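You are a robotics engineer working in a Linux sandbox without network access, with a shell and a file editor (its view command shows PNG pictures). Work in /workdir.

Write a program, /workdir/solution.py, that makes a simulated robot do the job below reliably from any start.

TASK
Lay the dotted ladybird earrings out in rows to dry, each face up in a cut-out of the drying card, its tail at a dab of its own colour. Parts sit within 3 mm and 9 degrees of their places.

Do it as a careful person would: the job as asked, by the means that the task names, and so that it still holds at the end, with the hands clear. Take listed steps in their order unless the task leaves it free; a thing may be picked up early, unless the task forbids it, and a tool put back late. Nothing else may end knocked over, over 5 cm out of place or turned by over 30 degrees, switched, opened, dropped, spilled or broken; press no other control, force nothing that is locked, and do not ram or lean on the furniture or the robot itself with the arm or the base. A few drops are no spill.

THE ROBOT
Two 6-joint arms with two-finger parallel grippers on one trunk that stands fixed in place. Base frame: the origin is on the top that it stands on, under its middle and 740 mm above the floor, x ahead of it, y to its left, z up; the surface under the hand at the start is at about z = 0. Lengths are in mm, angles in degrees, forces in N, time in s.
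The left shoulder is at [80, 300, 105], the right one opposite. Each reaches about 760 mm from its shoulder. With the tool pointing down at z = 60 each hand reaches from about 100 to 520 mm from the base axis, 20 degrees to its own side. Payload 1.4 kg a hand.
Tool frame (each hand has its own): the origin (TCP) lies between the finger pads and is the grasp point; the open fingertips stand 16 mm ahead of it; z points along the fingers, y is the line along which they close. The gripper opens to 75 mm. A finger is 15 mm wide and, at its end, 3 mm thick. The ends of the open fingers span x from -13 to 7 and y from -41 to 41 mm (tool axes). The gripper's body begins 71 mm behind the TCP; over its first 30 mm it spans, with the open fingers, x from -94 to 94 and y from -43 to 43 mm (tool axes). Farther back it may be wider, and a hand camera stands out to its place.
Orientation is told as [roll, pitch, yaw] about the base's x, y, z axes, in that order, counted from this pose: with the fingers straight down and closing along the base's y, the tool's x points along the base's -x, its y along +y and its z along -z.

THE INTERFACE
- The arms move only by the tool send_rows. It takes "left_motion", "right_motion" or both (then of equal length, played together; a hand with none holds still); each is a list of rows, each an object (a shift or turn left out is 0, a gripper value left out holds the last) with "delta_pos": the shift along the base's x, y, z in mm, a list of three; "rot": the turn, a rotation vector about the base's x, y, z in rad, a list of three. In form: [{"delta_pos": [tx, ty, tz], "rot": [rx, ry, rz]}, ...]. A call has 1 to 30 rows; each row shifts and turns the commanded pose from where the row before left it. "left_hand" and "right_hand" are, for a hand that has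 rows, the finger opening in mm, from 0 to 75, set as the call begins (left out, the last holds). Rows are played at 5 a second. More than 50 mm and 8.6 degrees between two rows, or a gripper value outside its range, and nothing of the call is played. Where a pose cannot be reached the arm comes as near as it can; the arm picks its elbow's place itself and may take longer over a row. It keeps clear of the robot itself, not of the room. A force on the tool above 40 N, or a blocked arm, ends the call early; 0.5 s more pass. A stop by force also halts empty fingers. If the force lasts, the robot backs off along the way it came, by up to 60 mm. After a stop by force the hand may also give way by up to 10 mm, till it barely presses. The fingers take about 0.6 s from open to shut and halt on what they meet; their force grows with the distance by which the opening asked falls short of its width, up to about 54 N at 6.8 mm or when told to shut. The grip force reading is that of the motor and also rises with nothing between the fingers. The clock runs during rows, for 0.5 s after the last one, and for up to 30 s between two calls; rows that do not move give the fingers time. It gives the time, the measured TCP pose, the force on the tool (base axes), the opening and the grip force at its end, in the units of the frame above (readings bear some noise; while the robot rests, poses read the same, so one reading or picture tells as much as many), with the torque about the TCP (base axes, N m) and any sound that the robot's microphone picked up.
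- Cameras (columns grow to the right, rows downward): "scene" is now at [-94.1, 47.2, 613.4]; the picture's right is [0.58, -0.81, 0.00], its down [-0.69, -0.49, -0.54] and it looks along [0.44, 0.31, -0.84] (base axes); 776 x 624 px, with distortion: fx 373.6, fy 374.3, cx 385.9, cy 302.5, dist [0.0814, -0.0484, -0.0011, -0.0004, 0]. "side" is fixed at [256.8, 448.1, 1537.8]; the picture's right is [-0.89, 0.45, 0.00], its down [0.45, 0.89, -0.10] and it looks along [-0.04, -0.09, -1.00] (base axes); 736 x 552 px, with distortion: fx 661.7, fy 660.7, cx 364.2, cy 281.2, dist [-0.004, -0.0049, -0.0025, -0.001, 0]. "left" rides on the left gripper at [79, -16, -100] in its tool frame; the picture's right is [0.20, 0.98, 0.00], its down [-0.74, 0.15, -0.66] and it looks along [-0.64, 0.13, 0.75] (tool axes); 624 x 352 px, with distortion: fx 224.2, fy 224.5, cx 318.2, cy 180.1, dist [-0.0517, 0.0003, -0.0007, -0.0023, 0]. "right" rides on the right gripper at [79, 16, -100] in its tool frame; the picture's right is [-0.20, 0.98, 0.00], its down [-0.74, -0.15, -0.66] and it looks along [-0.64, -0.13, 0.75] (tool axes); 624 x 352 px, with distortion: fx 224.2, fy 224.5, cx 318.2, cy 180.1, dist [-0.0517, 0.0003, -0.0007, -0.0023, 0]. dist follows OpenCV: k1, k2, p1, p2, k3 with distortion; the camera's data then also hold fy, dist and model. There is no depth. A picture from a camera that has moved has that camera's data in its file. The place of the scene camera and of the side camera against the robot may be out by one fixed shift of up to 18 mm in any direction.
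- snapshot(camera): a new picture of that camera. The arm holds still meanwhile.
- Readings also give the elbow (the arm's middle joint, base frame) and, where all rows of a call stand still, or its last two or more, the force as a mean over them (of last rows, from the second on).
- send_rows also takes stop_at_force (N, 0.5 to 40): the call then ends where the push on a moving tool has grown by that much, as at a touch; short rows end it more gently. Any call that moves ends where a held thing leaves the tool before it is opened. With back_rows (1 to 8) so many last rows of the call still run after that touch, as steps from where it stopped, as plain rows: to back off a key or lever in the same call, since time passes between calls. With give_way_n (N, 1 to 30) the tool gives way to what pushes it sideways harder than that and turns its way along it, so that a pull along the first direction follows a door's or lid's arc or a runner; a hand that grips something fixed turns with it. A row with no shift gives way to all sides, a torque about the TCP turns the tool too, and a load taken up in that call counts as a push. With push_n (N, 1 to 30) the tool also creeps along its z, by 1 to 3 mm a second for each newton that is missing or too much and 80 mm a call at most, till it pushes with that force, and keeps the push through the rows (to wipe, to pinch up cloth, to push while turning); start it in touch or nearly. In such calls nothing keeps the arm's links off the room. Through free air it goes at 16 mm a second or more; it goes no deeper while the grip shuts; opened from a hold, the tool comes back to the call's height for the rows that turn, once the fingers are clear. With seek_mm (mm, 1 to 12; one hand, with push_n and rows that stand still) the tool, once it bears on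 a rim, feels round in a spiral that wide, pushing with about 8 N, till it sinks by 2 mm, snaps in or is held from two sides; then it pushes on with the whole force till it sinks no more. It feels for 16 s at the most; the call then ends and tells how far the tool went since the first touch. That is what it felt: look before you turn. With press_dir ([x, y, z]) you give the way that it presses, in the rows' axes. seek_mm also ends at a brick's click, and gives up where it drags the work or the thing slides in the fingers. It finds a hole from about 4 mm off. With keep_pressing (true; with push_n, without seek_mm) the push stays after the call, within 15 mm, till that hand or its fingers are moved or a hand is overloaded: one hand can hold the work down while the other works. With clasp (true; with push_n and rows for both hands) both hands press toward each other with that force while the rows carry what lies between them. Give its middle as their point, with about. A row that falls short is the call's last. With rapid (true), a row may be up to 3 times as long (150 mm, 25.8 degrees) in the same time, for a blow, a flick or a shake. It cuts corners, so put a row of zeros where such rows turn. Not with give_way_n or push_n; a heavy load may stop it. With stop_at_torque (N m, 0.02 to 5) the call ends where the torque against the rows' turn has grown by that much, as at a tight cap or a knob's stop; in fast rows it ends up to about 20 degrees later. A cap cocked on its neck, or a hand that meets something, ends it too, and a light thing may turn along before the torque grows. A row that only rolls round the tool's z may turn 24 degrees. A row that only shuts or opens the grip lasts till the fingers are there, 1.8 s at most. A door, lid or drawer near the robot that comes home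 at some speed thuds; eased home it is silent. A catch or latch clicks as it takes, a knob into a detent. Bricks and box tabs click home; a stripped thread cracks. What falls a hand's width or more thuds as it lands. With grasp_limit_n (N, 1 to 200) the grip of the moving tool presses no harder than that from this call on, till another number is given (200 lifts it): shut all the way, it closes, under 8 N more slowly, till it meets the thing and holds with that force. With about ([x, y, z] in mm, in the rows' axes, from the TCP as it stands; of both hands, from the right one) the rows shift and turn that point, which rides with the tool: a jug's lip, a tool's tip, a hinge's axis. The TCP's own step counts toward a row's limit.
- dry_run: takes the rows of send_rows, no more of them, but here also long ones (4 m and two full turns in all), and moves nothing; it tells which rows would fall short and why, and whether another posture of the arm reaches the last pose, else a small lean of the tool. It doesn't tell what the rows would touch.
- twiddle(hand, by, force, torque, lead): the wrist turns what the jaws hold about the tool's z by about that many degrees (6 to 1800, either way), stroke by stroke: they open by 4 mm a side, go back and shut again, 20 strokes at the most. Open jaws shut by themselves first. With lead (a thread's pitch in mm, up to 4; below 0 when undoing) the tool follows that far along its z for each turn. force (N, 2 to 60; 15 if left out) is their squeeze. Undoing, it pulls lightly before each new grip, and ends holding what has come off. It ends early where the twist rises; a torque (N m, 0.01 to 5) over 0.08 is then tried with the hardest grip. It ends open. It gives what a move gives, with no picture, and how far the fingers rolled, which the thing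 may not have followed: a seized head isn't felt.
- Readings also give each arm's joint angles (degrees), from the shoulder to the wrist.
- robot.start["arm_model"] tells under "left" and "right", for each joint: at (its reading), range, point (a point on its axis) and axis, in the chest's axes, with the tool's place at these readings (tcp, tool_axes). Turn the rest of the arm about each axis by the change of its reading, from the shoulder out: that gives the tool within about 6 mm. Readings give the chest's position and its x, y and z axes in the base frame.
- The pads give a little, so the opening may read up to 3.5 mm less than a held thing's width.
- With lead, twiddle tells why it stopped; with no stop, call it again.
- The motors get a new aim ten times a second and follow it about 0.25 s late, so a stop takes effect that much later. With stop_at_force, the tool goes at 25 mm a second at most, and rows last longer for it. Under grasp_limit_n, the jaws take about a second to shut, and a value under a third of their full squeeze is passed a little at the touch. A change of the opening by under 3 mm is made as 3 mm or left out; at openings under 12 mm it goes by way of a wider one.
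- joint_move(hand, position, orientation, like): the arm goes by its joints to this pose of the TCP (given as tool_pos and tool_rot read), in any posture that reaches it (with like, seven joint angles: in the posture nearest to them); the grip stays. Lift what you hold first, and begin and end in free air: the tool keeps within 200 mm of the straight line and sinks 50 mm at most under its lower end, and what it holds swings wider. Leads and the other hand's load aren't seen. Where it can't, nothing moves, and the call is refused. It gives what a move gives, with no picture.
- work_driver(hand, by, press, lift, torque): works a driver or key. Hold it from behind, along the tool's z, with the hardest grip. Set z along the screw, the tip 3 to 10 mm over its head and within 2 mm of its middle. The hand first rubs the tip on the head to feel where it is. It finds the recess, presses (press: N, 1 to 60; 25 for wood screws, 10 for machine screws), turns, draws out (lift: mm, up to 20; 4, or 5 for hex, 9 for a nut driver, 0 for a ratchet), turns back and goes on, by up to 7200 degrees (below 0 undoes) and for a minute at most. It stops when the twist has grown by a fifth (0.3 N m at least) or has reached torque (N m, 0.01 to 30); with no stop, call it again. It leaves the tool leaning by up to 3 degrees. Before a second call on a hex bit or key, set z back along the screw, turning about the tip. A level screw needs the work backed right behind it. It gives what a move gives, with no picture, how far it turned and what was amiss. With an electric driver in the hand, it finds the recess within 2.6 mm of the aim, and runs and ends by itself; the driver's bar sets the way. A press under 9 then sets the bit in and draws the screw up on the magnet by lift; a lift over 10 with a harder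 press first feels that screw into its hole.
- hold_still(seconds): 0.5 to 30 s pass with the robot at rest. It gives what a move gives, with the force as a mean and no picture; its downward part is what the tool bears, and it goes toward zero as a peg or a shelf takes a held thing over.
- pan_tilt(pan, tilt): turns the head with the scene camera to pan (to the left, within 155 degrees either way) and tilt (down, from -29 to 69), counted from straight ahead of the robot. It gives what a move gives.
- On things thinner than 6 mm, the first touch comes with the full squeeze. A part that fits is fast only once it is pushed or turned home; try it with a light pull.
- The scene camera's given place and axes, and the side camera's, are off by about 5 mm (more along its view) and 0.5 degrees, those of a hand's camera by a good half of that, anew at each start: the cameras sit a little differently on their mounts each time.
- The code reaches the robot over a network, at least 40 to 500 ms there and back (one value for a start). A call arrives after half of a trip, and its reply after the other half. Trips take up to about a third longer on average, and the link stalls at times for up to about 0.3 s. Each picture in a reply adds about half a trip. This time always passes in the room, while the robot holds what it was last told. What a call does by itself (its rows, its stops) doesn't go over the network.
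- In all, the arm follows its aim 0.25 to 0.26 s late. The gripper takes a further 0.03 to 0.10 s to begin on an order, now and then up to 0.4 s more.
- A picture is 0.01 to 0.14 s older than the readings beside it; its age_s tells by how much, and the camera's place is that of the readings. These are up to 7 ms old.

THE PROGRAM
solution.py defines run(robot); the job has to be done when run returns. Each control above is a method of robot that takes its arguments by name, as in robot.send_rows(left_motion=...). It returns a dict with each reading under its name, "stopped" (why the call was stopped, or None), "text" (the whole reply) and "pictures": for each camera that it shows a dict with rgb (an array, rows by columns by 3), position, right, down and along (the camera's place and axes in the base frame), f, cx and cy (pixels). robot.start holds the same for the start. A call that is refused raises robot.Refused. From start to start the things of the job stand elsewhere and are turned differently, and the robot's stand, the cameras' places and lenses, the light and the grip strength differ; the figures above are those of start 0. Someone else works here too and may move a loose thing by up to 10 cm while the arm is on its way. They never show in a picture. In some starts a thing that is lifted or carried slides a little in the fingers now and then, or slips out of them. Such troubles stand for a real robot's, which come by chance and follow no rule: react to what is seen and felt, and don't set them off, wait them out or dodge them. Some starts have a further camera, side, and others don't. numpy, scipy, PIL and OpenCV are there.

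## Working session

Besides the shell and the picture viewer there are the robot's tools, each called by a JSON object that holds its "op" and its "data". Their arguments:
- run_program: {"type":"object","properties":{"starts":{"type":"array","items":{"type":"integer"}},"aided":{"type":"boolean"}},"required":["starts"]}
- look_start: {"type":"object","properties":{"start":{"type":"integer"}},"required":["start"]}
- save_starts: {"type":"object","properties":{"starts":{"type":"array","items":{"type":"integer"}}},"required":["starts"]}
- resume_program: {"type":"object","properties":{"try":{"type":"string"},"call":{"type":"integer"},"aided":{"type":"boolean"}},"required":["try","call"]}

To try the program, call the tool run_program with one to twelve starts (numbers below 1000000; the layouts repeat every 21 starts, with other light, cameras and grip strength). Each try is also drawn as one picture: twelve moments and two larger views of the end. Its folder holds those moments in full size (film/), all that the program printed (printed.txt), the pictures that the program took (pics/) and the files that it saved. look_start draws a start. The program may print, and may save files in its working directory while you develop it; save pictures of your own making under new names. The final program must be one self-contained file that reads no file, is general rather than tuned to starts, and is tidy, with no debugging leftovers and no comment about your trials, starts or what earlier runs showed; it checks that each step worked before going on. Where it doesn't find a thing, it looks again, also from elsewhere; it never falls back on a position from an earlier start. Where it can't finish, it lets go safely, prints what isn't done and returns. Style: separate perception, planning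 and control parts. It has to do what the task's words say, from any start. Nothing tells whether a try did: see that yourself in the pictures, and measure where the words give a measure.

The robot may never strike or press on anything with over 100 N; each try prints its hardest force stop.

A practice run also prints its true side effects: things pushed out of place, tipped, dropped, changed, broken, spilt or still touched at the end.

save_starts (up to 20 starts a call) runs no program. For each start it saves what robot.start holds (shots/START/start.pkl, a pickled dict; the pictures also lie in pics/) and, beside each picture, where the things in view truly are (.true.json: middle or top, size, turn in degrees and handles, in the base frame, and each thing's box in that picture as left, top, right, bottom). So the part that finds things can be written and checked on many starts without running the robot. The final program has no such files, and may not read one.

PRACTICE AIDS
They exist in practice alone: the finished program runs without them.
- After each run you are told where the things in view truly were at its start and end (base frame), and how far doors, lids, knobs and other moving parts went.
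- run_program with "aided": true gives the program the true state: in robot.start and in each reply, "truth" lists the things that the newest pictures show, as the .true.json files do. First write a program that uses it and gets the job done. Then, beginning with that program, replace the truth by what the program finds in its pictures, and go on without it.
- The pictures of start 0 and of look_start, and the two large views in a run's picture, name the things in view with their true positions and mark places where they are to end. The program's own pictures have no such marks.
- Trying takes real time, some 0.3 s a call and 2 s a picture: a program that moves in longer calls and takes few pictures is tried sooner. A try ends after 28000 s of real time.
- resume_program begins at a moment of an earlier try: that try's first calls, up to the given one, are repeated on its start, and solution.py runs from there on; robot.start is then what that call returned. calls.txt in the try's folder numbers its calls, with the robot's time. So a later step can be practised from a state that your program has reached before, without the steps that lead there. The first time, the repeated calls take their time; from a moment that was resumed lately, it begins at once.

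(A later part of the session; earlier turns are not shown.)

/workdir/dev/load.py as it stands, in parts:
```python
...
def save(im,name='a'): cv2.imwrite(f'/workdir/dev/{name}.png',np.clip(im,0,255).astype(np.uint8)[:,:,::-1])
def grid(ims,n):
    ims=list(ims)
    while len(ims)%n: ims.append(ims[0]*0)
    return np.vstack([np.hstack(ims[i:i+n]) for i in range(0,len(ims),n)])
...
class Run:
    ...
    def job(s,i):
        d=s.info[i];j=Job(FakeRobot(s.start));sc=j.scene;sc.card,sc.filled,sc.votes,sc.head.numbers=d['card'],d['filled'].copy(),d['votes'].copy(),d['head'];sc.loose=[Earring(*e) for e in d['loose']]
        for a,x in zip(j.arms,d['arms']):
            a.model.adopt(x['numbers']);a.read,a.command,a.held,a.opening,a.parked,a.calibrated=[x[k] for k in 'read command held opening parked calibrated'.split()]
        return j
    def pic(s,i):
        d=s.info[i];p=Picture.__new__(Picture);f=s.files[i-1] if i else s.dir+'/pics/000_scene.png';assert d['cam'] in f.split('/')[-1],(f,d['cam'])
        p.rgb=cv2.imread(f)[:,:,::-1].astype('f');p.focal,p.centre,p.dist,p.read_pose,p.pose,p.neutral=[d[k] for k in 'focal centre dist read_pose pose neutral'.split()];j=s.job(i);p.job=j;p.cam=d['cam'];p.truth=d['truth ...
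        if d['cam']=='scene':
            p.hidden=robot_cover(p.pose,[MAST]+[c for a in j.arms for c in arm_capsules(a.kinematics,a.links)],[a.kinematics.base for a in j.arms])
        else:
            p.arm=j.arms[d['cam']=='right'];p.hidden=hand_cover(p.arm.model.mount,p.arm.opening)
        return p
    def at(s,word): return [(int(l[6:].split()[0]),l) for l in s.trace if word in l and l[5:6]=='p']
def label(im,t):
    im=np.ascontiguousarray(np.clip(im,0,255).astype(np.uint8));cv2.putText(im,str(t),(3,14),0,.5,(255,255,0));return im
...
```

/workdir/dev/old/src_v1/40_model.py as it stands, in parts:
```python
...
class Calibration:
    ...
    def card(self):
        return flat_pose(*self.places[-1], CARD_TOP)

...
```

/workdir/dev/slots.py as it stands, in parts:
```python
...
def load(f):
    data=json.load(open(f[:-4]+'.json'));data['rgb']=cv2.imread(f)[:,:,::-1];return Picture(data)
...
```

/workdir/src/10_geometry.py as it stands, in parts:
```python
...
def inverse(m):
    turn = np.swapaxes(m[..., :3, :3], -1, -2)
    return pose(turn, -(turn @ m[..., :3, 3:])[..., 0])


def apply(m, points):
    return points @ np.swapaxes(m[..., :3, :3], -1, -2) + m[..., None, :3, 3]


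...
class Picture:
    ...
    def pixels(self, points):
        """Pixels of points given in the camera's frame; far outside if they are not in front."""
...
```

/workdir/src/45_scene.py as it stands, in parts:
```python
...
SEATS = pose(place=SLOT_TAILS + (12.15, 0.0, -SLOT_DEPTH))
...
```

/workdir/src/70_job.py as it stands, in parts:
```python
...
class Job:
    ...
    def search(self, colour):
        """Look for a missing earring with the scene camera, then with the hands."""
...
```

```bash
cd /workdir; grep -n -E "FORCED|look_again|search" -A1 runs/038_start182/trace.txt | cut -c1-170 | head -50; echo; grep -n -E "white" runs/038_start182/trace.txt | head -1; sed -n '/lay_out 3/,$p' runs/038_start182/trace.txt | grep -v "card (" | cut -c1-190 | head -150
```

```text
63: 319 p110   448s   FORCED strike yellow(150 640 0 0°) h0
64- 319 p110   448s   inspect yellow(200 632 0 0°) h0
--
98: 424 p139   603s   search 1
99- 424 p139   603s    survey
--
102: 434 p142   619s    look_again yellow(150 640 0 0°) h0
103- 439 p143   633s     find_earring -> True yellow(149 640 0 -119°)c h0 0.2s
--
120: 485 p154   706s   FORCED strike green(112 180 0 0°) h0
121- 485 p154   706s   inspect green(58 492 0 0°) h0
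--
148: 567 p180   826s   search 2
149- 567 p180   826s    survey
--
152: 577 p183   842s    look_again green(112 180 0 0°) h0
153- 582 p184   855s     find_earring -> True green(110 180 0 169°)c h0 0.2s
--
162: 607 p192   889s   FORCED strike white(228 582 0 0°) h0
163: 607 p192   889s   FORCED strike white(435 130 0 0°) h0
164- 607 p192   889s   inspect white(430 90 0 0°) h0
--
190: 692 p216  1021s   search 3
191- 692 p216  1021s    survey
--
194: 702 p219  1036s    look_again white(435 130 0 0°) h0
195- 707 p220  1051s     find_earring -> True white(432 129 0 22°)c h0 0.2s
--
203: 727 p226  1079s   search 3
204- 727 p226  1079s    survey
--
207: 737 p229  1095s    look_again white(228 582 0 0°) h0
208- 742 p230  1108s     find_earring -> True white(225 581 0 -67°)c h0 0.2s

162: 607 p192   889s   FORCED strike white(228 582 0 0°) h0
 607 p192   889s  lay_out 3
 607 p192   889s   FORCED strike white(228 582 0 0°) h0
 607 p192   889s   FORCED strike white(435 130 0 0°) h0
 607 p192   889s   inspect white(430 90 0 0°) h0
 611 p193   901s    find_earring -> True white(430 88 0 -4°)c h0 0.2s
 611 p193   901s   transfer -> T[left g(-0,-10) cost 4.2 slot 10 spot False] 0.1s
 614 p194   907s   find_earring -> True white(428 88 0 -4°)c h0 0.2s
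 614 p194   907s   pick left white(428 88 0 -4°) h1 (0 0 17 180°)
 617 p194   912s    settle 1 [-3.31  1.14 -4.27  0.18  0.53 -0.28] [-0.78 -1.45 -2.69  0.01 -0.33 -0.02]
 623 p196   919s   seat left white(428 88 0 -4°) h1 10
 637 p202   934s    settle 4 [-0.7  -0.18 -0.88 -0.3  -0.04  0.05] [-0.33  0.05  0.13 -0.15 -0.31 -0.54]
 640 p203   939s    is_seated -> True slot 10 par 0.00 0.00 [[ 0.76  0.13 15.56  0.47]]
 640 p203   939s   inspect white(500 705 0 0°) h0
 644 p204   947s    find_earring -> True white(498 705 0 19°)c h0 0.2s
 644 p204   947s   transfer -> T[left g(13,-38) cost 27.1 slot None spot (120 480 0 120°)] 0.3s
 648 p205   956s   find_earring -> True white(495 702 0 19°)c h0 0.2s
 648 p205   956s   pick left white(495 702 0 19°) h1 (-6 -1 16 -167°)
 651 p205   961s    settle 1 [ 1.2  -1.09  3.15 -0.12 -0.34  0.14] [ 1.26  0.46  2.45  0.55 -0.29  0.23]
 657 p207   969s    held change [-3.08 -1.22  0.   -0.   -0.    2.81]
 657 p207   969s   put_down left white(495 702 0 19°) h1 (120 480 0 120°)
 665 p207   985s   inspect white(118 480 0 119°) h1
 668 p208   989s    find_earring -> True white(114 486 0 118°)c h1 0.2s
 668 p208   989s   transfer -> T[left g(-0,-0) cost 0.5 slot 11 spot False] 0.1s
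 671 p209   994s   find_earring -> True white(114 485 0 118°)c h1 0.2s
 671 p209   994s   pick left white(114 485 0 118°) h2 (0 0 16 180°)
 673 p209   997s    settle 0 [ 0.19  0.59 -0.41  0.19  0.19 -0.01] [ 0.19  0.59 -0.41  0.19  0.19 -0.01]
 679 p211  1005s   seat left white(114 485 0 118°) h2 11
 689 p215  1016s    settle 2 [-0.59  0.2  -0.23  0.25  0.2  -0.03] [-0.1   0.07  0.39  0.18 -0.04 -0.04]
 692 p216  1021s    is_seated -> True slot 11 par 0.00 0.00 [[ 0.58  0.12 13.03 -0.34]]
 692 p216  1021s   search 3
 692 p216  1021s    survey
 696 p216  1031s     look_round
 702 p219  1036s    look_again white(435 130 0 0°) h0
 707 p220  1051s     find_earring -> True white(432 129 0 22°)c h0 0.2s
 707 p220  1051s   transfer -> T[left g(-0,-20) cost 6.6 slot 6 spot False] 0.1s
 710 p221  1054s   find_earring -> True white(432 128 0 21°)c h0 0.2s
 710 p221  1054s   pick left white(432 128 0 21°) h1 (-1 0 17 180°)
 712 p221  1058s    settle 0 [ 1.37 -0.04  2.32 -0.12  0.01  0.26] [ 1.37 -0.04  2.32 -0.12  0.01  0.26]
 718 p223  1066s   seat left white(432 128 0 21°) h1 6
 724 p225  1074s    settle 0 [-0.1  -0.26  0.3   0.05  0.24 -0.04] [-0.1  -0.26  0.3   0.05  0.24 -0.04]
 727 p226  1079s    is_seated -> True slot 6 par 0.00 0.00 []
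 727 p226  1079s   search 3
 727 p226  1079s    survey
 731 p226  1089s     look_round
 737 p229  1095s    look_again white(228 582 0 0°) h0
 742 p230  1108s     find_earring -> True white(225 581 0 -67°)c h0 0.2s
 742 p230  1108s   transfer -> T[left g(13,-10) cost 3.0 slot 7 spot False] 0.0s
 745 p231  1112s   find_earring -> True white(225 581 0 -67°)c h0 0.2s
 745 p231  1112s   pick left white(225 581 0 -67°) h1 (0 0 17 -167°)
 748 p231  1117s    settle 1 [-2.42  0.89  1.52  0.15  0.22 -0.02] [ 0.3  -0.62  1.7  -0.1  -0.46  0.08]
 754 p233  1125s   seat left white(225 581 0 -67°) h1 7
 762 p236  1136s    settle 1 [-0.29 -1.12  0.63 -0.12 -0.34 -0.18] [ 0.09  0.17  0.65  0.28 -0.45 -0.13]
 765 p237  1141s    is_seated -> True slot 7 par 0.00 0.00 [[ 0.72  0.28 12.96 -0.59]]
 765 p237  1141s  check_card
 768 p238  1147s   is_seated -> True slot 0 par 0.67 0.17 [[-0.21  0.2  13.46  0.12]]
 768 p238  1147s   is_seated -> True slot 1 par 0.70 0.05 [[-0.21 -0.   14.5  -0.47]]
 771 p239  1150s   is_seated -> True slot 2 par 0.68 0.37 [[-0.2   0.18 13.24 -0.39]]
 771 p239  1150s   is_seated -> True slot 3 par 0.68 0.38 [[-0.2  -0.02 13.14  0.18]]
 774 p240  1153s   is_seated -> True slot 4 par 0.86 0.21 [[-0.44  0.1  12.66 -0.18]]
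 774 p240  1153s   is_seated -> True slot 5 par 0.86 0.19 [[-0.44 -0.1  12.77 -0.17]]
 777 p241  1158s   is_seated -> True slot 6 par 0.00 0.00 [[ 0.61  0.21 14.78 -0.23]]
 777 p241  1158s   is_seated -> True slot 7 par 0.22 -0.25 [[ 0.61 -0.01 12.84 -0.4 ]]
 781 p242  1166s   is_seated -> True slot 6 par 0.63 0.12 [[-0.27  0.11 14.66 -0.21]]
 781 p242  1166s   is_seated -> True slot 7 par 0.81 -0.05 [[-0.27 -0.09 12.87 -0.31]]
 784 p243  1172s   is_seated -> True slot 8 par 0.60 -0.11 [[ 0.56  0.07 13.71  0.25]]
 784 p243  1172s   is_seated -> True slot 9 par 0.59 -0.04 [[ 0.56 -0.15 13.69  0.79]]
 788 p244  1180s   is_seated -> False slot 10 par 0.68 0.87 [[-0.19  0.18 14.74  0.52]]
 788 p244  1180s   is_seated -> True slot 11 par 0.56 -0.08 [[-0.19 -0.02 13.05 -0.1 ]]
 791 p245  1183s   is_seated -> True slot 12 par 0.63 0.07 [[-0.44  0.11 13.94 -0.53]]
 791 p245  1183s   is_seated -> True slot 13 par 0.65 0.05 [[-0.44 -0.1  13.29 -0.11]]
 794 p246  1186s   is_seated -> True slot 14 par 0.73 0.11 [[-0.44  0.1  12.95 -0.12]]
 794 p246  1186s   is_seated -> True slot 15 par 0.87 0.25 [[-0.44 -0.1  12.83 -0.36]]
 794 p246  1186s  lay_out 0
 794 p246  1186s  lay_out 1
 794 p246  1186s  lay_out 2
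 794 p246  1186s  lay_out 3
 794 p246  1186s   inspect white(227 411 10 -1°) h0
 797 p247  1189s    is_seated -> True slot 10 par 0.85 0.81 [[-0.35  0.2  14.69  0.6 ]]
 797 p247  1189s  check_card
 800 p248  1192s   is_seated -> True slot 0 par 0.77 0.27 [[-0.2   0.18 13.28  0.17]]
 800 p248  1192s   is_seated -> True slot 1 par 0.81 0.09 [[-0.2  -0.02 14.41 -0.45]]
 803 p249  1195s   is_seated -> True slot 2 par 0.78 0.31 [[-0.19  0.19 13.35 -0.42]]
 803 p249  1195s   is_seated -> True slot 3 par 0.78 0.36 [[-0.19 -0.02 13.19  0.16]]
 806 p250  1198s   is_seated -> True slot 4 par 0.99 0.25 [[-0.44  0.11 12.55 -0.21]]
 806 p250  1198s   is_seated -> True slot 5 par 0.99 0.17 [[-0.44 -0.1  12.84 -0.2 ]]
 809 p251  1201s   is_seated -> True slot 6 par 0.81 0.12 [[-0.45  0.1  14.65 -0.29]]
 809 p251  1201s   is_seated -> True slot 7 par 1.08 -0.01 [[-0.45 -0.11 12.8  -0.2 ]]
 812 p252  1205s   is_seated -> True slot 8 par 0.76 -0.11 [[-0.42  0.17 13.79  0.25]]
 812 p252  1205s   is_seated -> True slot 9 par 0.75 -0.03 [[-0.42 -0.06 13.66  0.33]]
 815 p253  1208s   is_seated -> False slot 10 par 0.89 0.86 [[-0.2   0.2  14.61  0.55]]
 815 p253  1208s   is_seated -> True slot 11 par 0.64 -0.06 [[-0.2  -0.01 13.02 -0.08]]
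 818 p254  1211s   is_seated -> True slot 12 par 0.73 0.14 [[-0.43  0.11 13.82 -0.52]]
 818 p254  1211s   is_seated -> True slot 13 par 0.75 0.09 [[-0.43 -0.1  13.2  -0.12]]
 821 p255  1214s   is_seated -> True slot 14 par 0.84 0.12 [[-0.43  0.1  12.93 -0.07]]
 821 p255  1214s   is_seated -> True slot 15 par 1.01 0.24 [[-0.43 -0.1  12.84 -0.32]]
 821 p255  1214s  lay_out 0
 821 p255  1214s  lay_out 1
 821 p255  1214s  lay_out 2
 821 p255  1214s  lay_out 3
 821 p255  1214s   inspect white(226 412 10 -1°) h0
 824 p256  1217s    is_seated -> True slot 10 par 0.94 0.83 [[-0.34  0.2  14.67  0.56]]
 824 p256  1217s  check_card
 827 p257  1220s   is_seated -> True slot 0 par 0.82 0.23 [[-0.2   0.19 13.47  0.16]]
 827 p257  1220s   is_seated -> True slot 1 par 0.86 0.06 [[-0.2  -0.01 14.52 -0.45]]
 830 p258  1223s   is_seated -> True slot 2 par 0.82 0.30 [[-0.18  0.19 13.33 -0.38]]
 830 p258  1223s   is_seated -> True slot 3 par 0.83 0.35 [[-0.18 -0.01 13.2   0.19]]
 833 p259  1228s   is_seated -> True slot 4 par 1.07 0.24 [[ 0.43  0.09 12.78 -0.17]]
 833 p259  1228s   is_seated -> True slot 5 par 1.08 0.17 [[ 0.43 -0.11 13.02 -0.22]]
 836 p260  1235s   is_seated -> True slot 6 par 0.99 -0.05 [[ 0.61  0.1  14.44 -0.06]]
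 836 p260  1235s   is_seated -> True slot 7 par 1.16 -0.04 [[ 0.61 -0.1  12.84 -0.09]]
 839 p261  1240s   is_seated -> True slot 8 par 0.93 -0.07 [[ 0.57  0.07 13.77  0.25]]
 839 p261  1240s   is_seated -> True slot 9 par 0.92 -0.04 [[ 0.57 -0.16 13.68  0.78]]
 842 p262  1243s   is_seated -> True slot 10 par 1.11 0.68 [[ 0.57  0.06 15.01  0.39]]
 842 p262  1243s   is_seated -> True slot 11 par 0.80 -0.13 [[ 0.57 -0.17 12.99  0.1 ]]
 845 p263  1246s   is_seated -> True slot 12 par 0.96 0.15 [[ 0.58  0.06 14.04 -0.49]]
 845 p263  1246s   is_seated -> True slot 13 par 0.98 0.10 [[ 0.58 -0.17 13.42  0.02]]
 848 p264  1249s   is_seated -> True slot 14 par 1.02 0.11 [[ 0.57  0.06 13.04 -0.03]]
 848 p264  1249s   is_seated -> True slot 15 par 1.14 0.21 [[ 0.57 -0.16 13.04 -0.32]]
```

```bash
cd /workdir; grep -n -E "FORCED|look_again|search" -A1 runs/038_start206/trace.txt | cut -c1-150 | head -70
```

```text
36: 129 p 40   239s   search 0
37- 129 p 40   239s    survey
--
40: 139 p 43   261s    look_again red(295 -90 0 0°) h0
41- 144 p 44   277s     find_earring -> True red(294 -92 0 -168°)c h0 0.2s
--
51: 172 p 52   334s   search 0
52- 172 p 52   334s    survey
--
60: 190 p 57   373s   FORCED strike yellow(260 488 0 0°) h0
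61- 190 p 57   373s   inspect yellow(385 498 0 0°) h0
--
88: 281 p 86   527s   search 1
89- 281 p 86   527s    survey
--
92: 291 p 89   545s    look_again yellow(260 488 0 0°) h0
93- 296 p 90   560s     find_earring -> True yellow(258 487 0 32°)c h0 0.2s
--
109: 343 p102   640s   FORCED strike green(95 470 0 0°) h0
110- 343 p102   640s   inspect green(45 85 0 0°) h0
--
152: 461 p133   859s   search 2
153- 461 p133   859s    survey
--
156: 471 p136   877s    look_again green(95 470 0 0°) h0
157- 476 p137   892s     find_earring -> True green(95 469 0 20°)c h0 0.2s
--
173: 532 p153   983s   FORCED strike white(370 408 0 0°) h0
174: 532 p153   983s   FORCED strike white(355 -25 0 0°) h0
175- 532 p153   983s   inspect white(370 655 0 0°) h0
--
205: 651 p187  1208s   search 3
206- 651 p187  1208s    survey
--
209: 662 p190  1231s    look_again white(295 -322 0 0°) h0
210- 667 p191  1247s     find_earring -> False white(295 -322 0 0°) h0 0.3s
--
213: 675 p193  1270s    look_again white(355 -25 0 0°) h0
214- 678 p194  1278s     find_earring -> True white(352 -25 0 -119°)c h0 0.2s
--
226: 713 p204  1350s   search 3
227- 713 p204  1350s    survey
--
230: 723 p207  1368s    look_again white(295 -322 0 0°) h0
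231- 729 p208  1386s     find_earring -> False white(295 -322 0 0°) h0 0.3s
--
234: 737 p210  1410s    look_again white(370 408 0 0°) h0
235- 737 p210  1410s     survey
--
270: 818 p235  1570s   search 0
271- 818 p235  1570s    survey
--
274: 828 p238  1592s    look_again red(295 -90 0 0°) h0
275- 834 p239  1612s     find_earring -> True red(294 -91 0 -167°)c h0 0.2s
```

```bash
cd /workdir; sed -n '18,59p;268,300p' runs/038_start206/trace.txt | cut -c1-230; ls -d runs/*/trace.txt | cut -d/ -f2 | tr '\n' ' '
```

```text
  90 p 27   178s    is_seated -> True slot 0 par 0.00 0.00 [[ 0.46  0.08 13.41 -0.37]]
  90 p 27   178s   inspect red(252 2 0 0°) h0
  93 p 28   182s    find_earring -> True red(250 -1 0 67°)c h0 0.2s
  93 p 28   182s   transfer -> T[left g(180,-10) cost 1.5 slot 1 spot False] 0.1s
  96 p 29   187s   find_earring -> True red(251 -1 0 68°)c h0 0.2s
  96 p 29   187s   pick left red(251 -1 0 68°) h1 (-0 0 17 -0°)
  98 p 29   192s    settle 0 [ 0.26  1.13 -0.05 -0.11 -0.12 -0.18] [ 0.26  1.13 -0.05 -0.11 -0.12 -0.18]
 104 p 31   201s   seat left red(251 -1 0 68°) h1 1
 114 p 35   215s    settle 2 [ 1.58 -0.31 -0.49 -0.38 -0.55  0.25] [ 0.19  0.24 -0.44 -0.26 -0.23 -0.16]
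 117 p 36   221s    is_seated -> True slot 1 par 0.00 0.00 [[-0.58 -0.11 13.75  0.25]]
 117 p 36   221s   inspect red(162 -52 0 0°) h0
 120 p 37   225s    find_earring -> False red(162 -52 0 0°) h0 0.4s
 123 p 38   229s    find_earring -> False red(162 -52 0 0°) h0 0.4s
 123 p 38   229s    scan [162. -52.   0.] []
 123 p 38   229s   inspect red(295 -90 0 0°) h0
 126 p 39   235s    find_earring -> False red(295 -90 0 0°) h0 0.5s
 129 p 40   239s    find_earring -> False red(295 -90 0 0°) h0 0.4s
 129 p 40   239s    scan [295. -90.   0.] []
 129 p 40   239s   search 0
 129 p 40   239s    survey
 133 p 40   254s     look_round
 139 p 43   261s     card (220 240 10 176°) dabs rryyggwwggwwrryy walls [  inf 732.5] loose 13 g45,85 g298,548 g462,-25 w502,25 y260,488 g95,470 y385,498 y415,550 y320,625 w370,655 w370,408 w355,-25 w295,-322
 139 p 43   261s    look_again red(295 -90 0 0°) h0
 144 p 44   277s     find_earring -> True red(294 -92 0 -168°)c h0 0.2s
 144 p 44   277s   transfer -> T[left g(-154,33) cost 14.0 slot None spot (360 160 0 48°)] 0.6s
 147 p 45   284s   find_earring -> True red(159 -55 0 -38°)c h0 0.5s
 147 p 45   284s   transfer -> T[left g(-154,-0) cost 5.1 slot 13 spot False] 0.1s
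 151 p 46   296s   find_earring -> True red(161 -55 0 -38°)c h0 0.2s
 151 p 46   296s   pick left red(161 -55 0 -38°) h1 (0 0 16 26°)
 154 p 46   302s    settle 1 [-2.16  1.   -2.17  0.33  0.09 -0.09] [-0.62  0.03 -1.96  0.24 -0.37 -0.1 ]
 160 p 48   311s   seat left red(161 -55 0 -38°) h1 13
 169 p 51   328s    settle 1 [ 0.55 -0.41  1.43 -0.12 -0.28 -0.12] [ 0.34  0.05  0.57 -0.13 -0.46  0.55]
 172 p 52   334s    is_seated -> True slot 13 par 0.00 0.00 [[-0.31 -0.31 14.59  0.25]]
 172 p 52   334s   search 0
 172 p 52   334s    survey
 176 p 52   344s     look_round
 182 p 55   351s     card (220 240 10 176°) dabs rryyggwwggwwrryy walls [  inf 732.5] loose 14 g45,85 g298,548 g462,-25 w502,25 y260,488 g95,470 y385,498 y415,550 y320,625 w370,655 w370,408 w355,-25 w295,-322 r295,-90
 182 p 55   351s   inspect red(295 -90 0 0°) h0
 187 p 56   368s    find_earring -> False red(295 -90 0 0°) h0 0.3s
 190 p 57   373s    find_earring -> False red(295 -90 0 0°) h0 0.3s
 190 p 57   373s    scan [295. -90.   0.] []
 190 p 57   373s  lay_out 1
 815 p234  1566s   inspect red(266 290 10 176°) h0
 818 p235  1570s    is_seated -> True slot 13 par 0.45 -0.00 [[ 0.32 -0.19 14.62  0.07]]
 818 p235  1570s   search 0
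 818 p235  1570s    survey
 822 p235  1584s     look_round
 828 p238  1592s     card (221 240 10 176°) dabs rryyggwwggwwrryy walls [ inf 730.] loose 0 
 828 p238  1592s    look_again red(295 -90 0 0°) h0
 834 p239  1612s     find_earring -> True red(294 -91 0 -167°)c h0 0.2s
 834 p239  1612s   transfer -> T[right g(-167,10) cost 15.2 slot None spot (180 20 0 -144°)] 0.4s
 837 p240  1618s   find_earring -> True red(293 -92 0 -167°)c h0 0.2s
 837 p240  1618s   pick right red(293 -92 0 -167°) h1 (0 0 17 13°)
 840 p240  1624s    settle 1 [-1.65  0.1   1.4  -0.21  0.7   0.3 ] [-0.   -0.12  1.68 -0.21  0.25 -0.16]
 846 p242  1634s   put_down right red(293 -92 0 -167°) h1 (180 20 0 -144°)
 854 p242  1650s   inspect red(180 19 0 -144°) h1
 857 p243  1653s    find_earring -> True red(179 20 0 -144°)c h1 0.2s
 857 p243  1653s   transfer -> T[left g(180,-0) cost 3.4 slot 12 spot False] 0.1s
 857 p243  1653s   survey
 862 p243  1671s    look_round
 868 p246  1678s    card (221 240 10 176°) dabs rryyggwwggwwrryy walls [ inf 730.] loose 1 r179,20
 870 p246  1689s   transfer -> T[left g(180,-0) cost 0.4 slot 12 spot False] 0.1s
 873 p247  1694s   find_earring -> True red(179 18 0 -145°)c h1 0.2s
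 873 p247  1694s   pick left red(179 18 0 -145°) h2 (0 0 16 -0°)
 875 p247  1699s    settle 0 [-0.04 -0.41  0.91  0.08 -0.12  0.37] [-0.04 -0.41  0.91  0.08 -0.12  0.37]
 881 p249  1708s   seat left red(179 18 0 -145°) h2 12
 891 p253  1722s    settle 2 [-0.18  0.45  1.3   0.03 -0.07  0.03] [ 0.03  0.34  0.76 -0.01 -0.24  0.03]
 894 p254  1728s    is_seated -> True slot 12 par 0.00 0.00 [[-0.42 -0.1  15.07  0.44]]
 894 p254  1728s  lay_out 1
 894 p254  1728s  lay_out 2
 894 p254  1728s  lay_out 3
 894 p254  1728s  check_card
 897 p255  1732s   is_seated -> True slot 0 par 0.71 0.08 [[-0.4   0.15 13.33 -0.43]]
 897 p255  1732s   is_seated -> True slot 1 par 0.84 0.39 [[-0.4  -0.08 14.11  0.3 ]]
 900 p256  1736s   is_seated -> True slot 2 par 0.75 0.34 [[-0.41  0.16 14.17 -0.26]]
015_start15 016_start15 017_start0 017_start15 017_start6 017_start9 018_start11 018_start13 018_start16 018_start2 018_start3 018_start4 018_start5 018_start8 019_start1 019_start12 019_start14 019_start17 019_start18 019_start19 019_start20 019_start7 020_start13 020_start16 020_start18 020_start2 021_start0 021_start10 021_start14 021_start15 021_start19 021_start20 021_start3 021_start4 021_start6 021_start7 022_start1 022_start12 022_start14 022_start17 022_start18 022_start19 022_start8 022_start9 023_start23 023_start26 023_start29 023_start30 023_start32 023_start33 023_start34 023_start37 023_start38 023_start63 024_start43 024_start45 024_start46 024_start48 024_start49 024_start52 024_start53 024_start56 024_start57 024_start60 024_start61 024_start62 026_start107 026_start117 026_start120 026_start96 028_start137 029_start137 029_start147 029_start150 029_start154 029_start156 029_start157 029_start158 029_start160 029_start161 029_start164 030_start148 030_start149 030_start151 030_start152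 030_start153 030_start155 030_start159 030_start162 030_start163 030_start165 030_start166 030_start167 034_start203 035_start161 035_start182 035_start30 035_start9 038_start182 038_start206 
```

```bash
cd /workdir; cat > dev/z182b.py <<'E'
exec(open('/workdir/dev/load.py').read())
R=Run('038_start182'); T=[]
for i in (198,200,202,203,244,247,253,262):
    p=R.pic(i); sc=p.job.scene; seat=sc.card@SEATS[10]
    seen=inverse(p.pose)@seat
    c=apply(seen,np.array([[9,0,3.]]));at=p.pixels(c)[0];r=34*p.focal[0]/c[0,2];k=190/r
    M=np.array([[k,0,190-k*at[0]],[0,k,190-k*at[1]]])
    T.append(label(cv2.warpAffine(p.rgb,M,(380,380),flags=cv2.INTER_CUBIC),i))
save(grid(T,4))
E
python3 dev/z182b.py; sed -n 1,40p src/20_card.py; grep -n "^DROP\|^HOVER\|^OPEN" src/*.py
```

```text
# ======================================================================================
# Perception: the card
# ======================================================================================
# Card frame: origin in the middle of its top face, x from the dabs toward the hooks, z up.

COLOURS = ("red", "yellow", "green", "white")
CARD_HALF = np.array([85.0, 155.0])
CARD_TOP = 10.3
SLOT_DEPTH = 2.25
SLOT_TAILS = np.array([(x, 36.0 * (3.5 - i), 0.0) for x in (25.0, -53.0) for i in range(8)])
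SLOT_WIDE, SLOT_NARROW = (24.0, 10.05), (46.0, 7.05)     # where each part ends, its half width
DABS = SLOT_TAILS + (-7.3, 0.0, 0.5)


def card_edges():
    """Points on the edges of the card and its cut-outs, and their normals toward the top face."""
    rows = []
    (step, wide), (end, narrow) = SLOT_WIDE, SLOT_NARROW
    for x, y, _ in SLOT_TAILS:
        for side in (-1, 1):
            for part in (0.12, 0.37, 0.63, 0.88):
                rows.append((x + step * part, y + side * wide, 0, side))
                rows.append((x + step + (end - step) * part, y + side * narrow, 0, side))
            for part in (0.25, 0.7):
                rows.append((x, y + side * part * wide, -1, 0))
                rows.append((x + end, y + side * part * narrow, 1, 0))
    for side in (-1, 1):
        rows += [(side * CARD_HALF[0], y, -side, 0) for y in np.linspace(-149, 149, 50)]
        rows += [(x, side * CARD_HALF[1], 0, -side) for x in np.linspace(-79, 79, 28)]
    rows = np.array(rows, float)
    zeros = np.zeros(len(rows))
    return np.c_[rows[:, :2], zeros], np.c_[rows[:, 2:], zeros]


EDGE_POINTS, EDGE_NORMALS = card_edges()


def warmth(rgb):
src/50_plan.py:8:HOVER, DROP = 36.0, SLOT_DEPTH + 2.0
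```

View /workdir/dev/a.png

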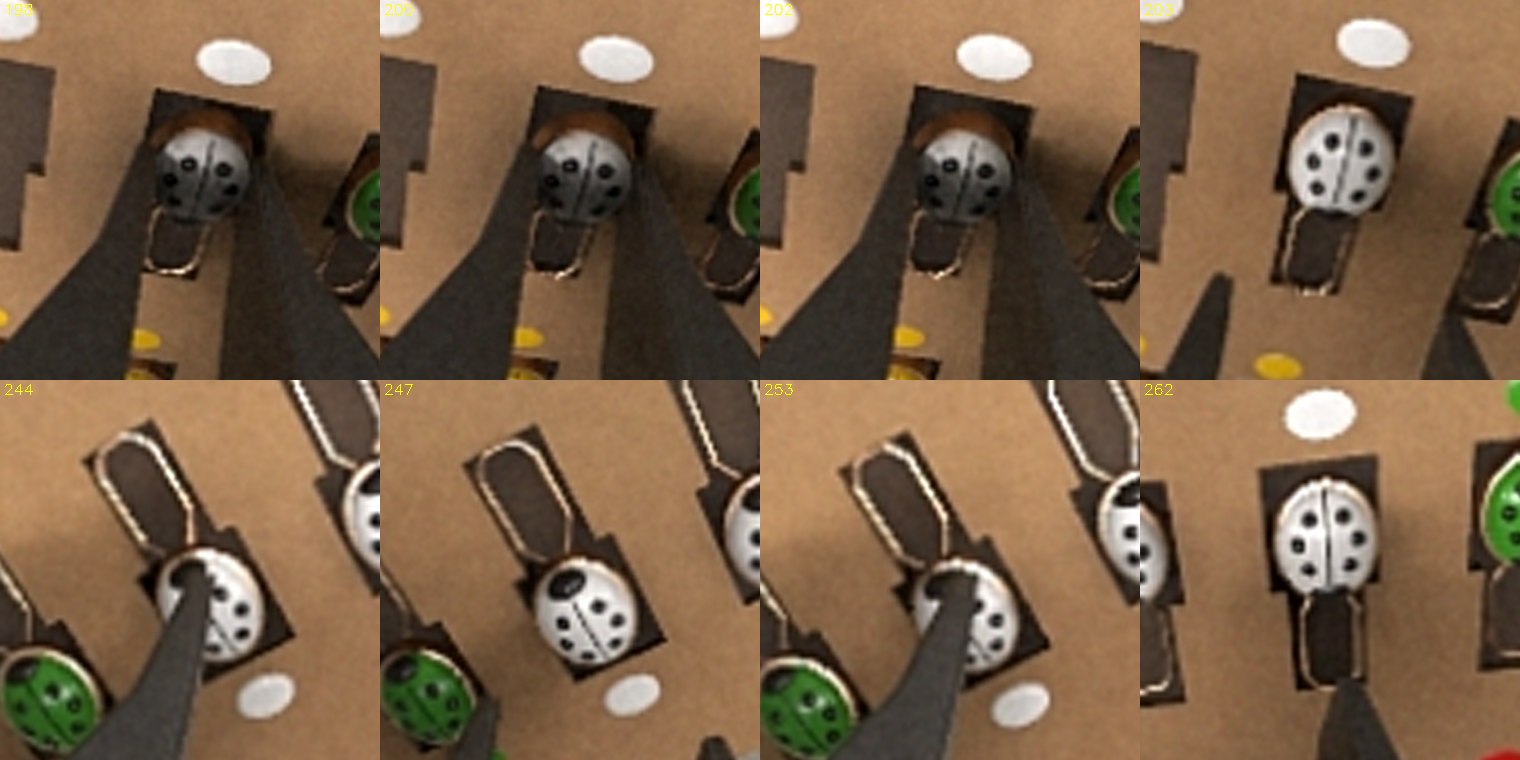

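```bash
cd /workdir; cat > dev/parstat.py <<'E'
import re,glob,numpy as np
rows=[];finals=[]
for f in sorted(glob.glob('runs/0[23]*/trace.txt')):
    S={};run=f.split('/')[1]
    for l in open(f):
        m=re.search(r'is_seated -> (\w+) slot (\d+) par ([\d.]+) ([-\d.]+) \[\[(.*)\]\]',l)
        k=re.search(r' seat \w+ .* (\d+)$',l)
        if k and int(k[1]) in S: finals.append((run,int(k[1]),'reseated',S.pop(int(k[1]))))
        if m:
            v=np.array(m[5].split(),float); L=S.setdefault(int(m[2]),[])
            if not L or not np.array_equal(L[-1][0],v): L.append((v,float(m[3]),float(m[4]),m[1]))
    finals+=[(run,k,'end',L) for k,L in S.items()]
out=[]
for run,k,how,L in finals:
    V=np.array([x[0] for x in L]); sp,h=L[-1][1:3]
    if sp<0.4: continue
    x0=V[:,2].mean()-h*V[:,0].mean()-14; y0=V[:,3].mean()-h*V[:,1].mean()
    out.append((h,max(x[2] for x in L if x[1]>0.4),x0,y0,sp,run,k,how))
A=np.array([o[:5] for o in out]);print(len(A),'h mean/sd',A[:,0].mean(),A[:,0].std(),'x0',A[:,2].mean(),A[:,2].std(), np.percentile(A[:,1],[50,90,99,99.5]), np.percentile(A[:,2],[1,50,90,99]))
for o in sorted(out,key=lambda o:-o[1])[:28]: print('h %.2f hmax %.2f x0 %.2f y0 %.2f spread %.2f'%o[:5],*o[5:])
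print()
for o in sorted(out,key=lambda o:-o[2])[:14]: print('h %.2f hmax %.2f x0 %.2f y0 %.2f spread %.2f'%o[:5],*o[5:])
print('not seated at first sight:')
for run,k,how,L in finals:
    if how=='reseated': print(run,k,[(x[0].round(2).tolist(),x[2],x[3]) for x in L])
E
python3 dev/parstat.py | cut -c1-220
```

```text
748 h mean/sd 0.1691577540106952 0.23133468065113125 x0 -0.4787165329768271 0.4475109150003399 [0.18    0.44    0.9159  1.18795] [-1.45412933 -0.47746667  0.101805    0.62212033]
h 1.43 hmax 1.43 x0 -1.14 y0 -0.46 spread 0.59 023_start33 0 reseated
h 1.25 hmax 1.25 x0 -0.69 y0 -0.59 spread 0.76 030_start151 13 reseated
h 1.22 hmax 1.22 x0 -0.68 y0 -0.76 spread 0.79 023_start23 15 reseated
h 1.21 hmax 1.21 x0 -1.00 y0 -0.80 spread 0.83 029_start154 1 reseated
h 1.18 hmax 1.18 x0 -1.52 y0 -0.36 spread 0.77 023_start63 3 reseated
h 1.14 hmax 1.14 x0 -0.51 y0 -0.73 spread 0.96 023_start23 13 reseated
h 1.11 hmax 1.11 x0 -0.64 y0 -0.57 spread 0.62 030_start159 0 reseated
h 0.85 hmax 0.93 x0 0.21 y0 -0.25 spread 0.60 030_start155 0 reseated
h 0.72 hmax 0.90 x0 -1.25 y0 0.32 spread 0.74 024_start45 13 end
h 0.68 hmax 0.87 x0 0.85 y0 0.41 spread 1.11 038_start182 10 end
h 0.77 hmax 0.77 x0 -0.26 y0 -0.24 spread 0.63 029_start137 12 end
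h 0.69 hmax 0.69 x0 -1.03 y0 0.08 spread 0.95 024_start61 1 end
h 0.66 hmax 0.66 x0 -0.58 y0 0.07 spread 0.75 024_start61 2 end
h 0.65 hmax 0.65 x0 -0.73 y0 -0.04 spread 0.88 024_start45 12 end
h 0.65 hmax 0.65 x0 -0.16 y0 1.00 spread 0.72 024_start45 15 end
h 0.64 hmax 0.64 x0 -0.59 y0 -0.04 spread 0.72 024_start45 9 end
h 0.61 hmax 0.61 x0 -0.91 y0 -0.13 spread 0.97 023_start63 4 end
h 0.61 hmax 0.61 x0 -0.51 y0 0.30 spread 0.88 024_start45 14 end
h 0.60 hmax 0.60 x0 -0.71 y0 0.38 spread 0.68 023_start30 5 end
h 0.55 hmax 0.60 x0 -0.35 y0 -1.02 spread 0.70 024_start45 10 end
h 0.59 hmax 0.59 x0 -0.12 y0 0.40 spread 0.60 029_start137 15 end
h 0.50 hmax 0.59 x0 -0.45 y0 -0.03 spread 0.75 030_start159 12 end
h 0.59 hmax 0.59 x0 -0.72 y0 -0.43 spread 0.47 030_start165 12 end
h 0.58 hmax 0.58 x0 -1.15 y0 0.14 spread 0.70 024_start45 8 end
h 0.58 hmax 0.58 x0 0.40 y0 0.24 spread 0.61 029_start147 12 end
h 0.50 hmax 0.57 x0 0.36 y0 0.12 spread 0.72 023_start23 3 end
h 0.56 hmax 0.56 x0 0.12 y0 0.83 spread 0.65 029_start150 14 end
h 0.50 hmax 0.56 x0 -0.27 y0 -0.27 spread 0.99 030_start149 1 end

h 0.06 hmax 0.06 x0 1.04 y0 0.36 spread 0.73 038_start206 12 end
h 0.68 hmax 0.87 x0 0.85 y0 0.41 spread 1.11 038_start182 10 end
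h 0.29 hmax 0.35 x0 0.85 y0 0.11 spread 1.07 030_start155 8 end
h 0.13 hmax 0.13 x0 0.79 y0 0.34 spread 0.43 029_start156 10 end
h 0.24 hmax 0.24 x0 0.71 y0 0.44 spread 0.73 029_start157 0 end
h 0.16 hmax 0.16 x0 0.68 y0 0.39 spread 0.61 023_start29 11 end
h -0.05 hmax 0.12 x0 0.64 y0 -0.19 spread 0.99 038_start182 6 end
h 0.30 hmax 0.33 x0 0.63 y0 -0.24 spread 0.65 030_start151 1 end
h -0.02 hmax -0.02 x0 0.61 y0 -0.08 spread 0.59 024_start49 3 end
h 0.13 hmax 0.13 x0 0.58 y0 0.18 spread 0.83 038_start206 13 end
h 0.16 hmax 0.16 x0 0.53 y0 -0.36 spread 0.66 030_start165 5 end
h 0.06 hmax 0.09 x0 0.51 y0 -0.54 spread 0.86 038_start182 1 end
h 0.35 hmax 0.35 x0 0.49 y0 0.45 spread 0.75 030_start167 3 end
h 0.10 hmax 0.10 x0 0.47 y0 0.05 spread 0.51 029_start137 8 end
not seated at first sight:
023_start23 13 [([0.71, -0.31, 14.25, -1.05], 0.0, 'True'), ([0.61, -0.08, 14.28, -0.81], 0.29, 'True'), ([-0.29, 0.12, 13.18, -0.57], 1.13, 'False'), ([-0.06, 0.27, 13.34, -0.48], 1.14, 'False')]
023_start23 15 [([0.61, -0.16, 13.8, -0.85], 0.0, 'True'), ([0.6, -0.08, 14.0, -0.89], -0.03, 'True'), ([-0.3, 0.03, 12.94, -0.74], 1.05, 'False'), ([0.58, -0.15, 14.35, -0.98], 1.22, 'False')]
023_start33 0 [([0.21, -0.26, 13.18, -0.45], 0.0, 'True'), ([-0.44, 0.12, 12.36, -0.16], 1.13, 'False'), ([0.11, -0.3, 12.87, -1.4], 1.43, 'False')]
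023_start63 3 [([0.77, 0.11, 13.42, -0.75], 0.0, 'True'), ([-0.18, 0.01, 12.22, 0.05], 1.16, 'False'), ([-0.13, 0.2, 12.33, 0.0], 1.18, 'False')]
026_start107 4 [([0.48, -0.3, 12.36, -0.94], 0.0, 'False')]
029_start154 1 [([0.56, -0.15, 13.68, -1.01], 0.0, 'True'), ([-0.42, -0.06, 12.5, -0.93], 1.19, 'False'), ([0.57, 0.09, 13.69, -0.62], 1.21, 'False')]
030_start149 6 [([-0.38, -0.38, 10.58, -0.44], 0.0, 'False'), ([-0.34, -0.24, 10.66, -0.31], 0.11, 'False')]
030_start151 13 [([0.54, -0.23, 13.94, -0.87], 0.0, 'True'), ([-0.39, -0.13, 12.82, -0.76], 1.19, 'False'), ([0.54, -0.15, 14.04, -0.79], 1.25, 'False')]
030_start155 0 [([0.3, -0.06, 14.34, -0.74], 0.0, 'True'), ([-0.4, 0.19, 13.91, 0.11], 0.93, 'False'), ([-0.39, 0.1, 13.95, 0.09], 0.85, 'False')]
030_start159 0 [([0.46, 0.1, 13.87, -0.46], 0.0, 'True'), ([-0.43, 0.11, 12.89, -0.45], 1.11, 'False')]
```

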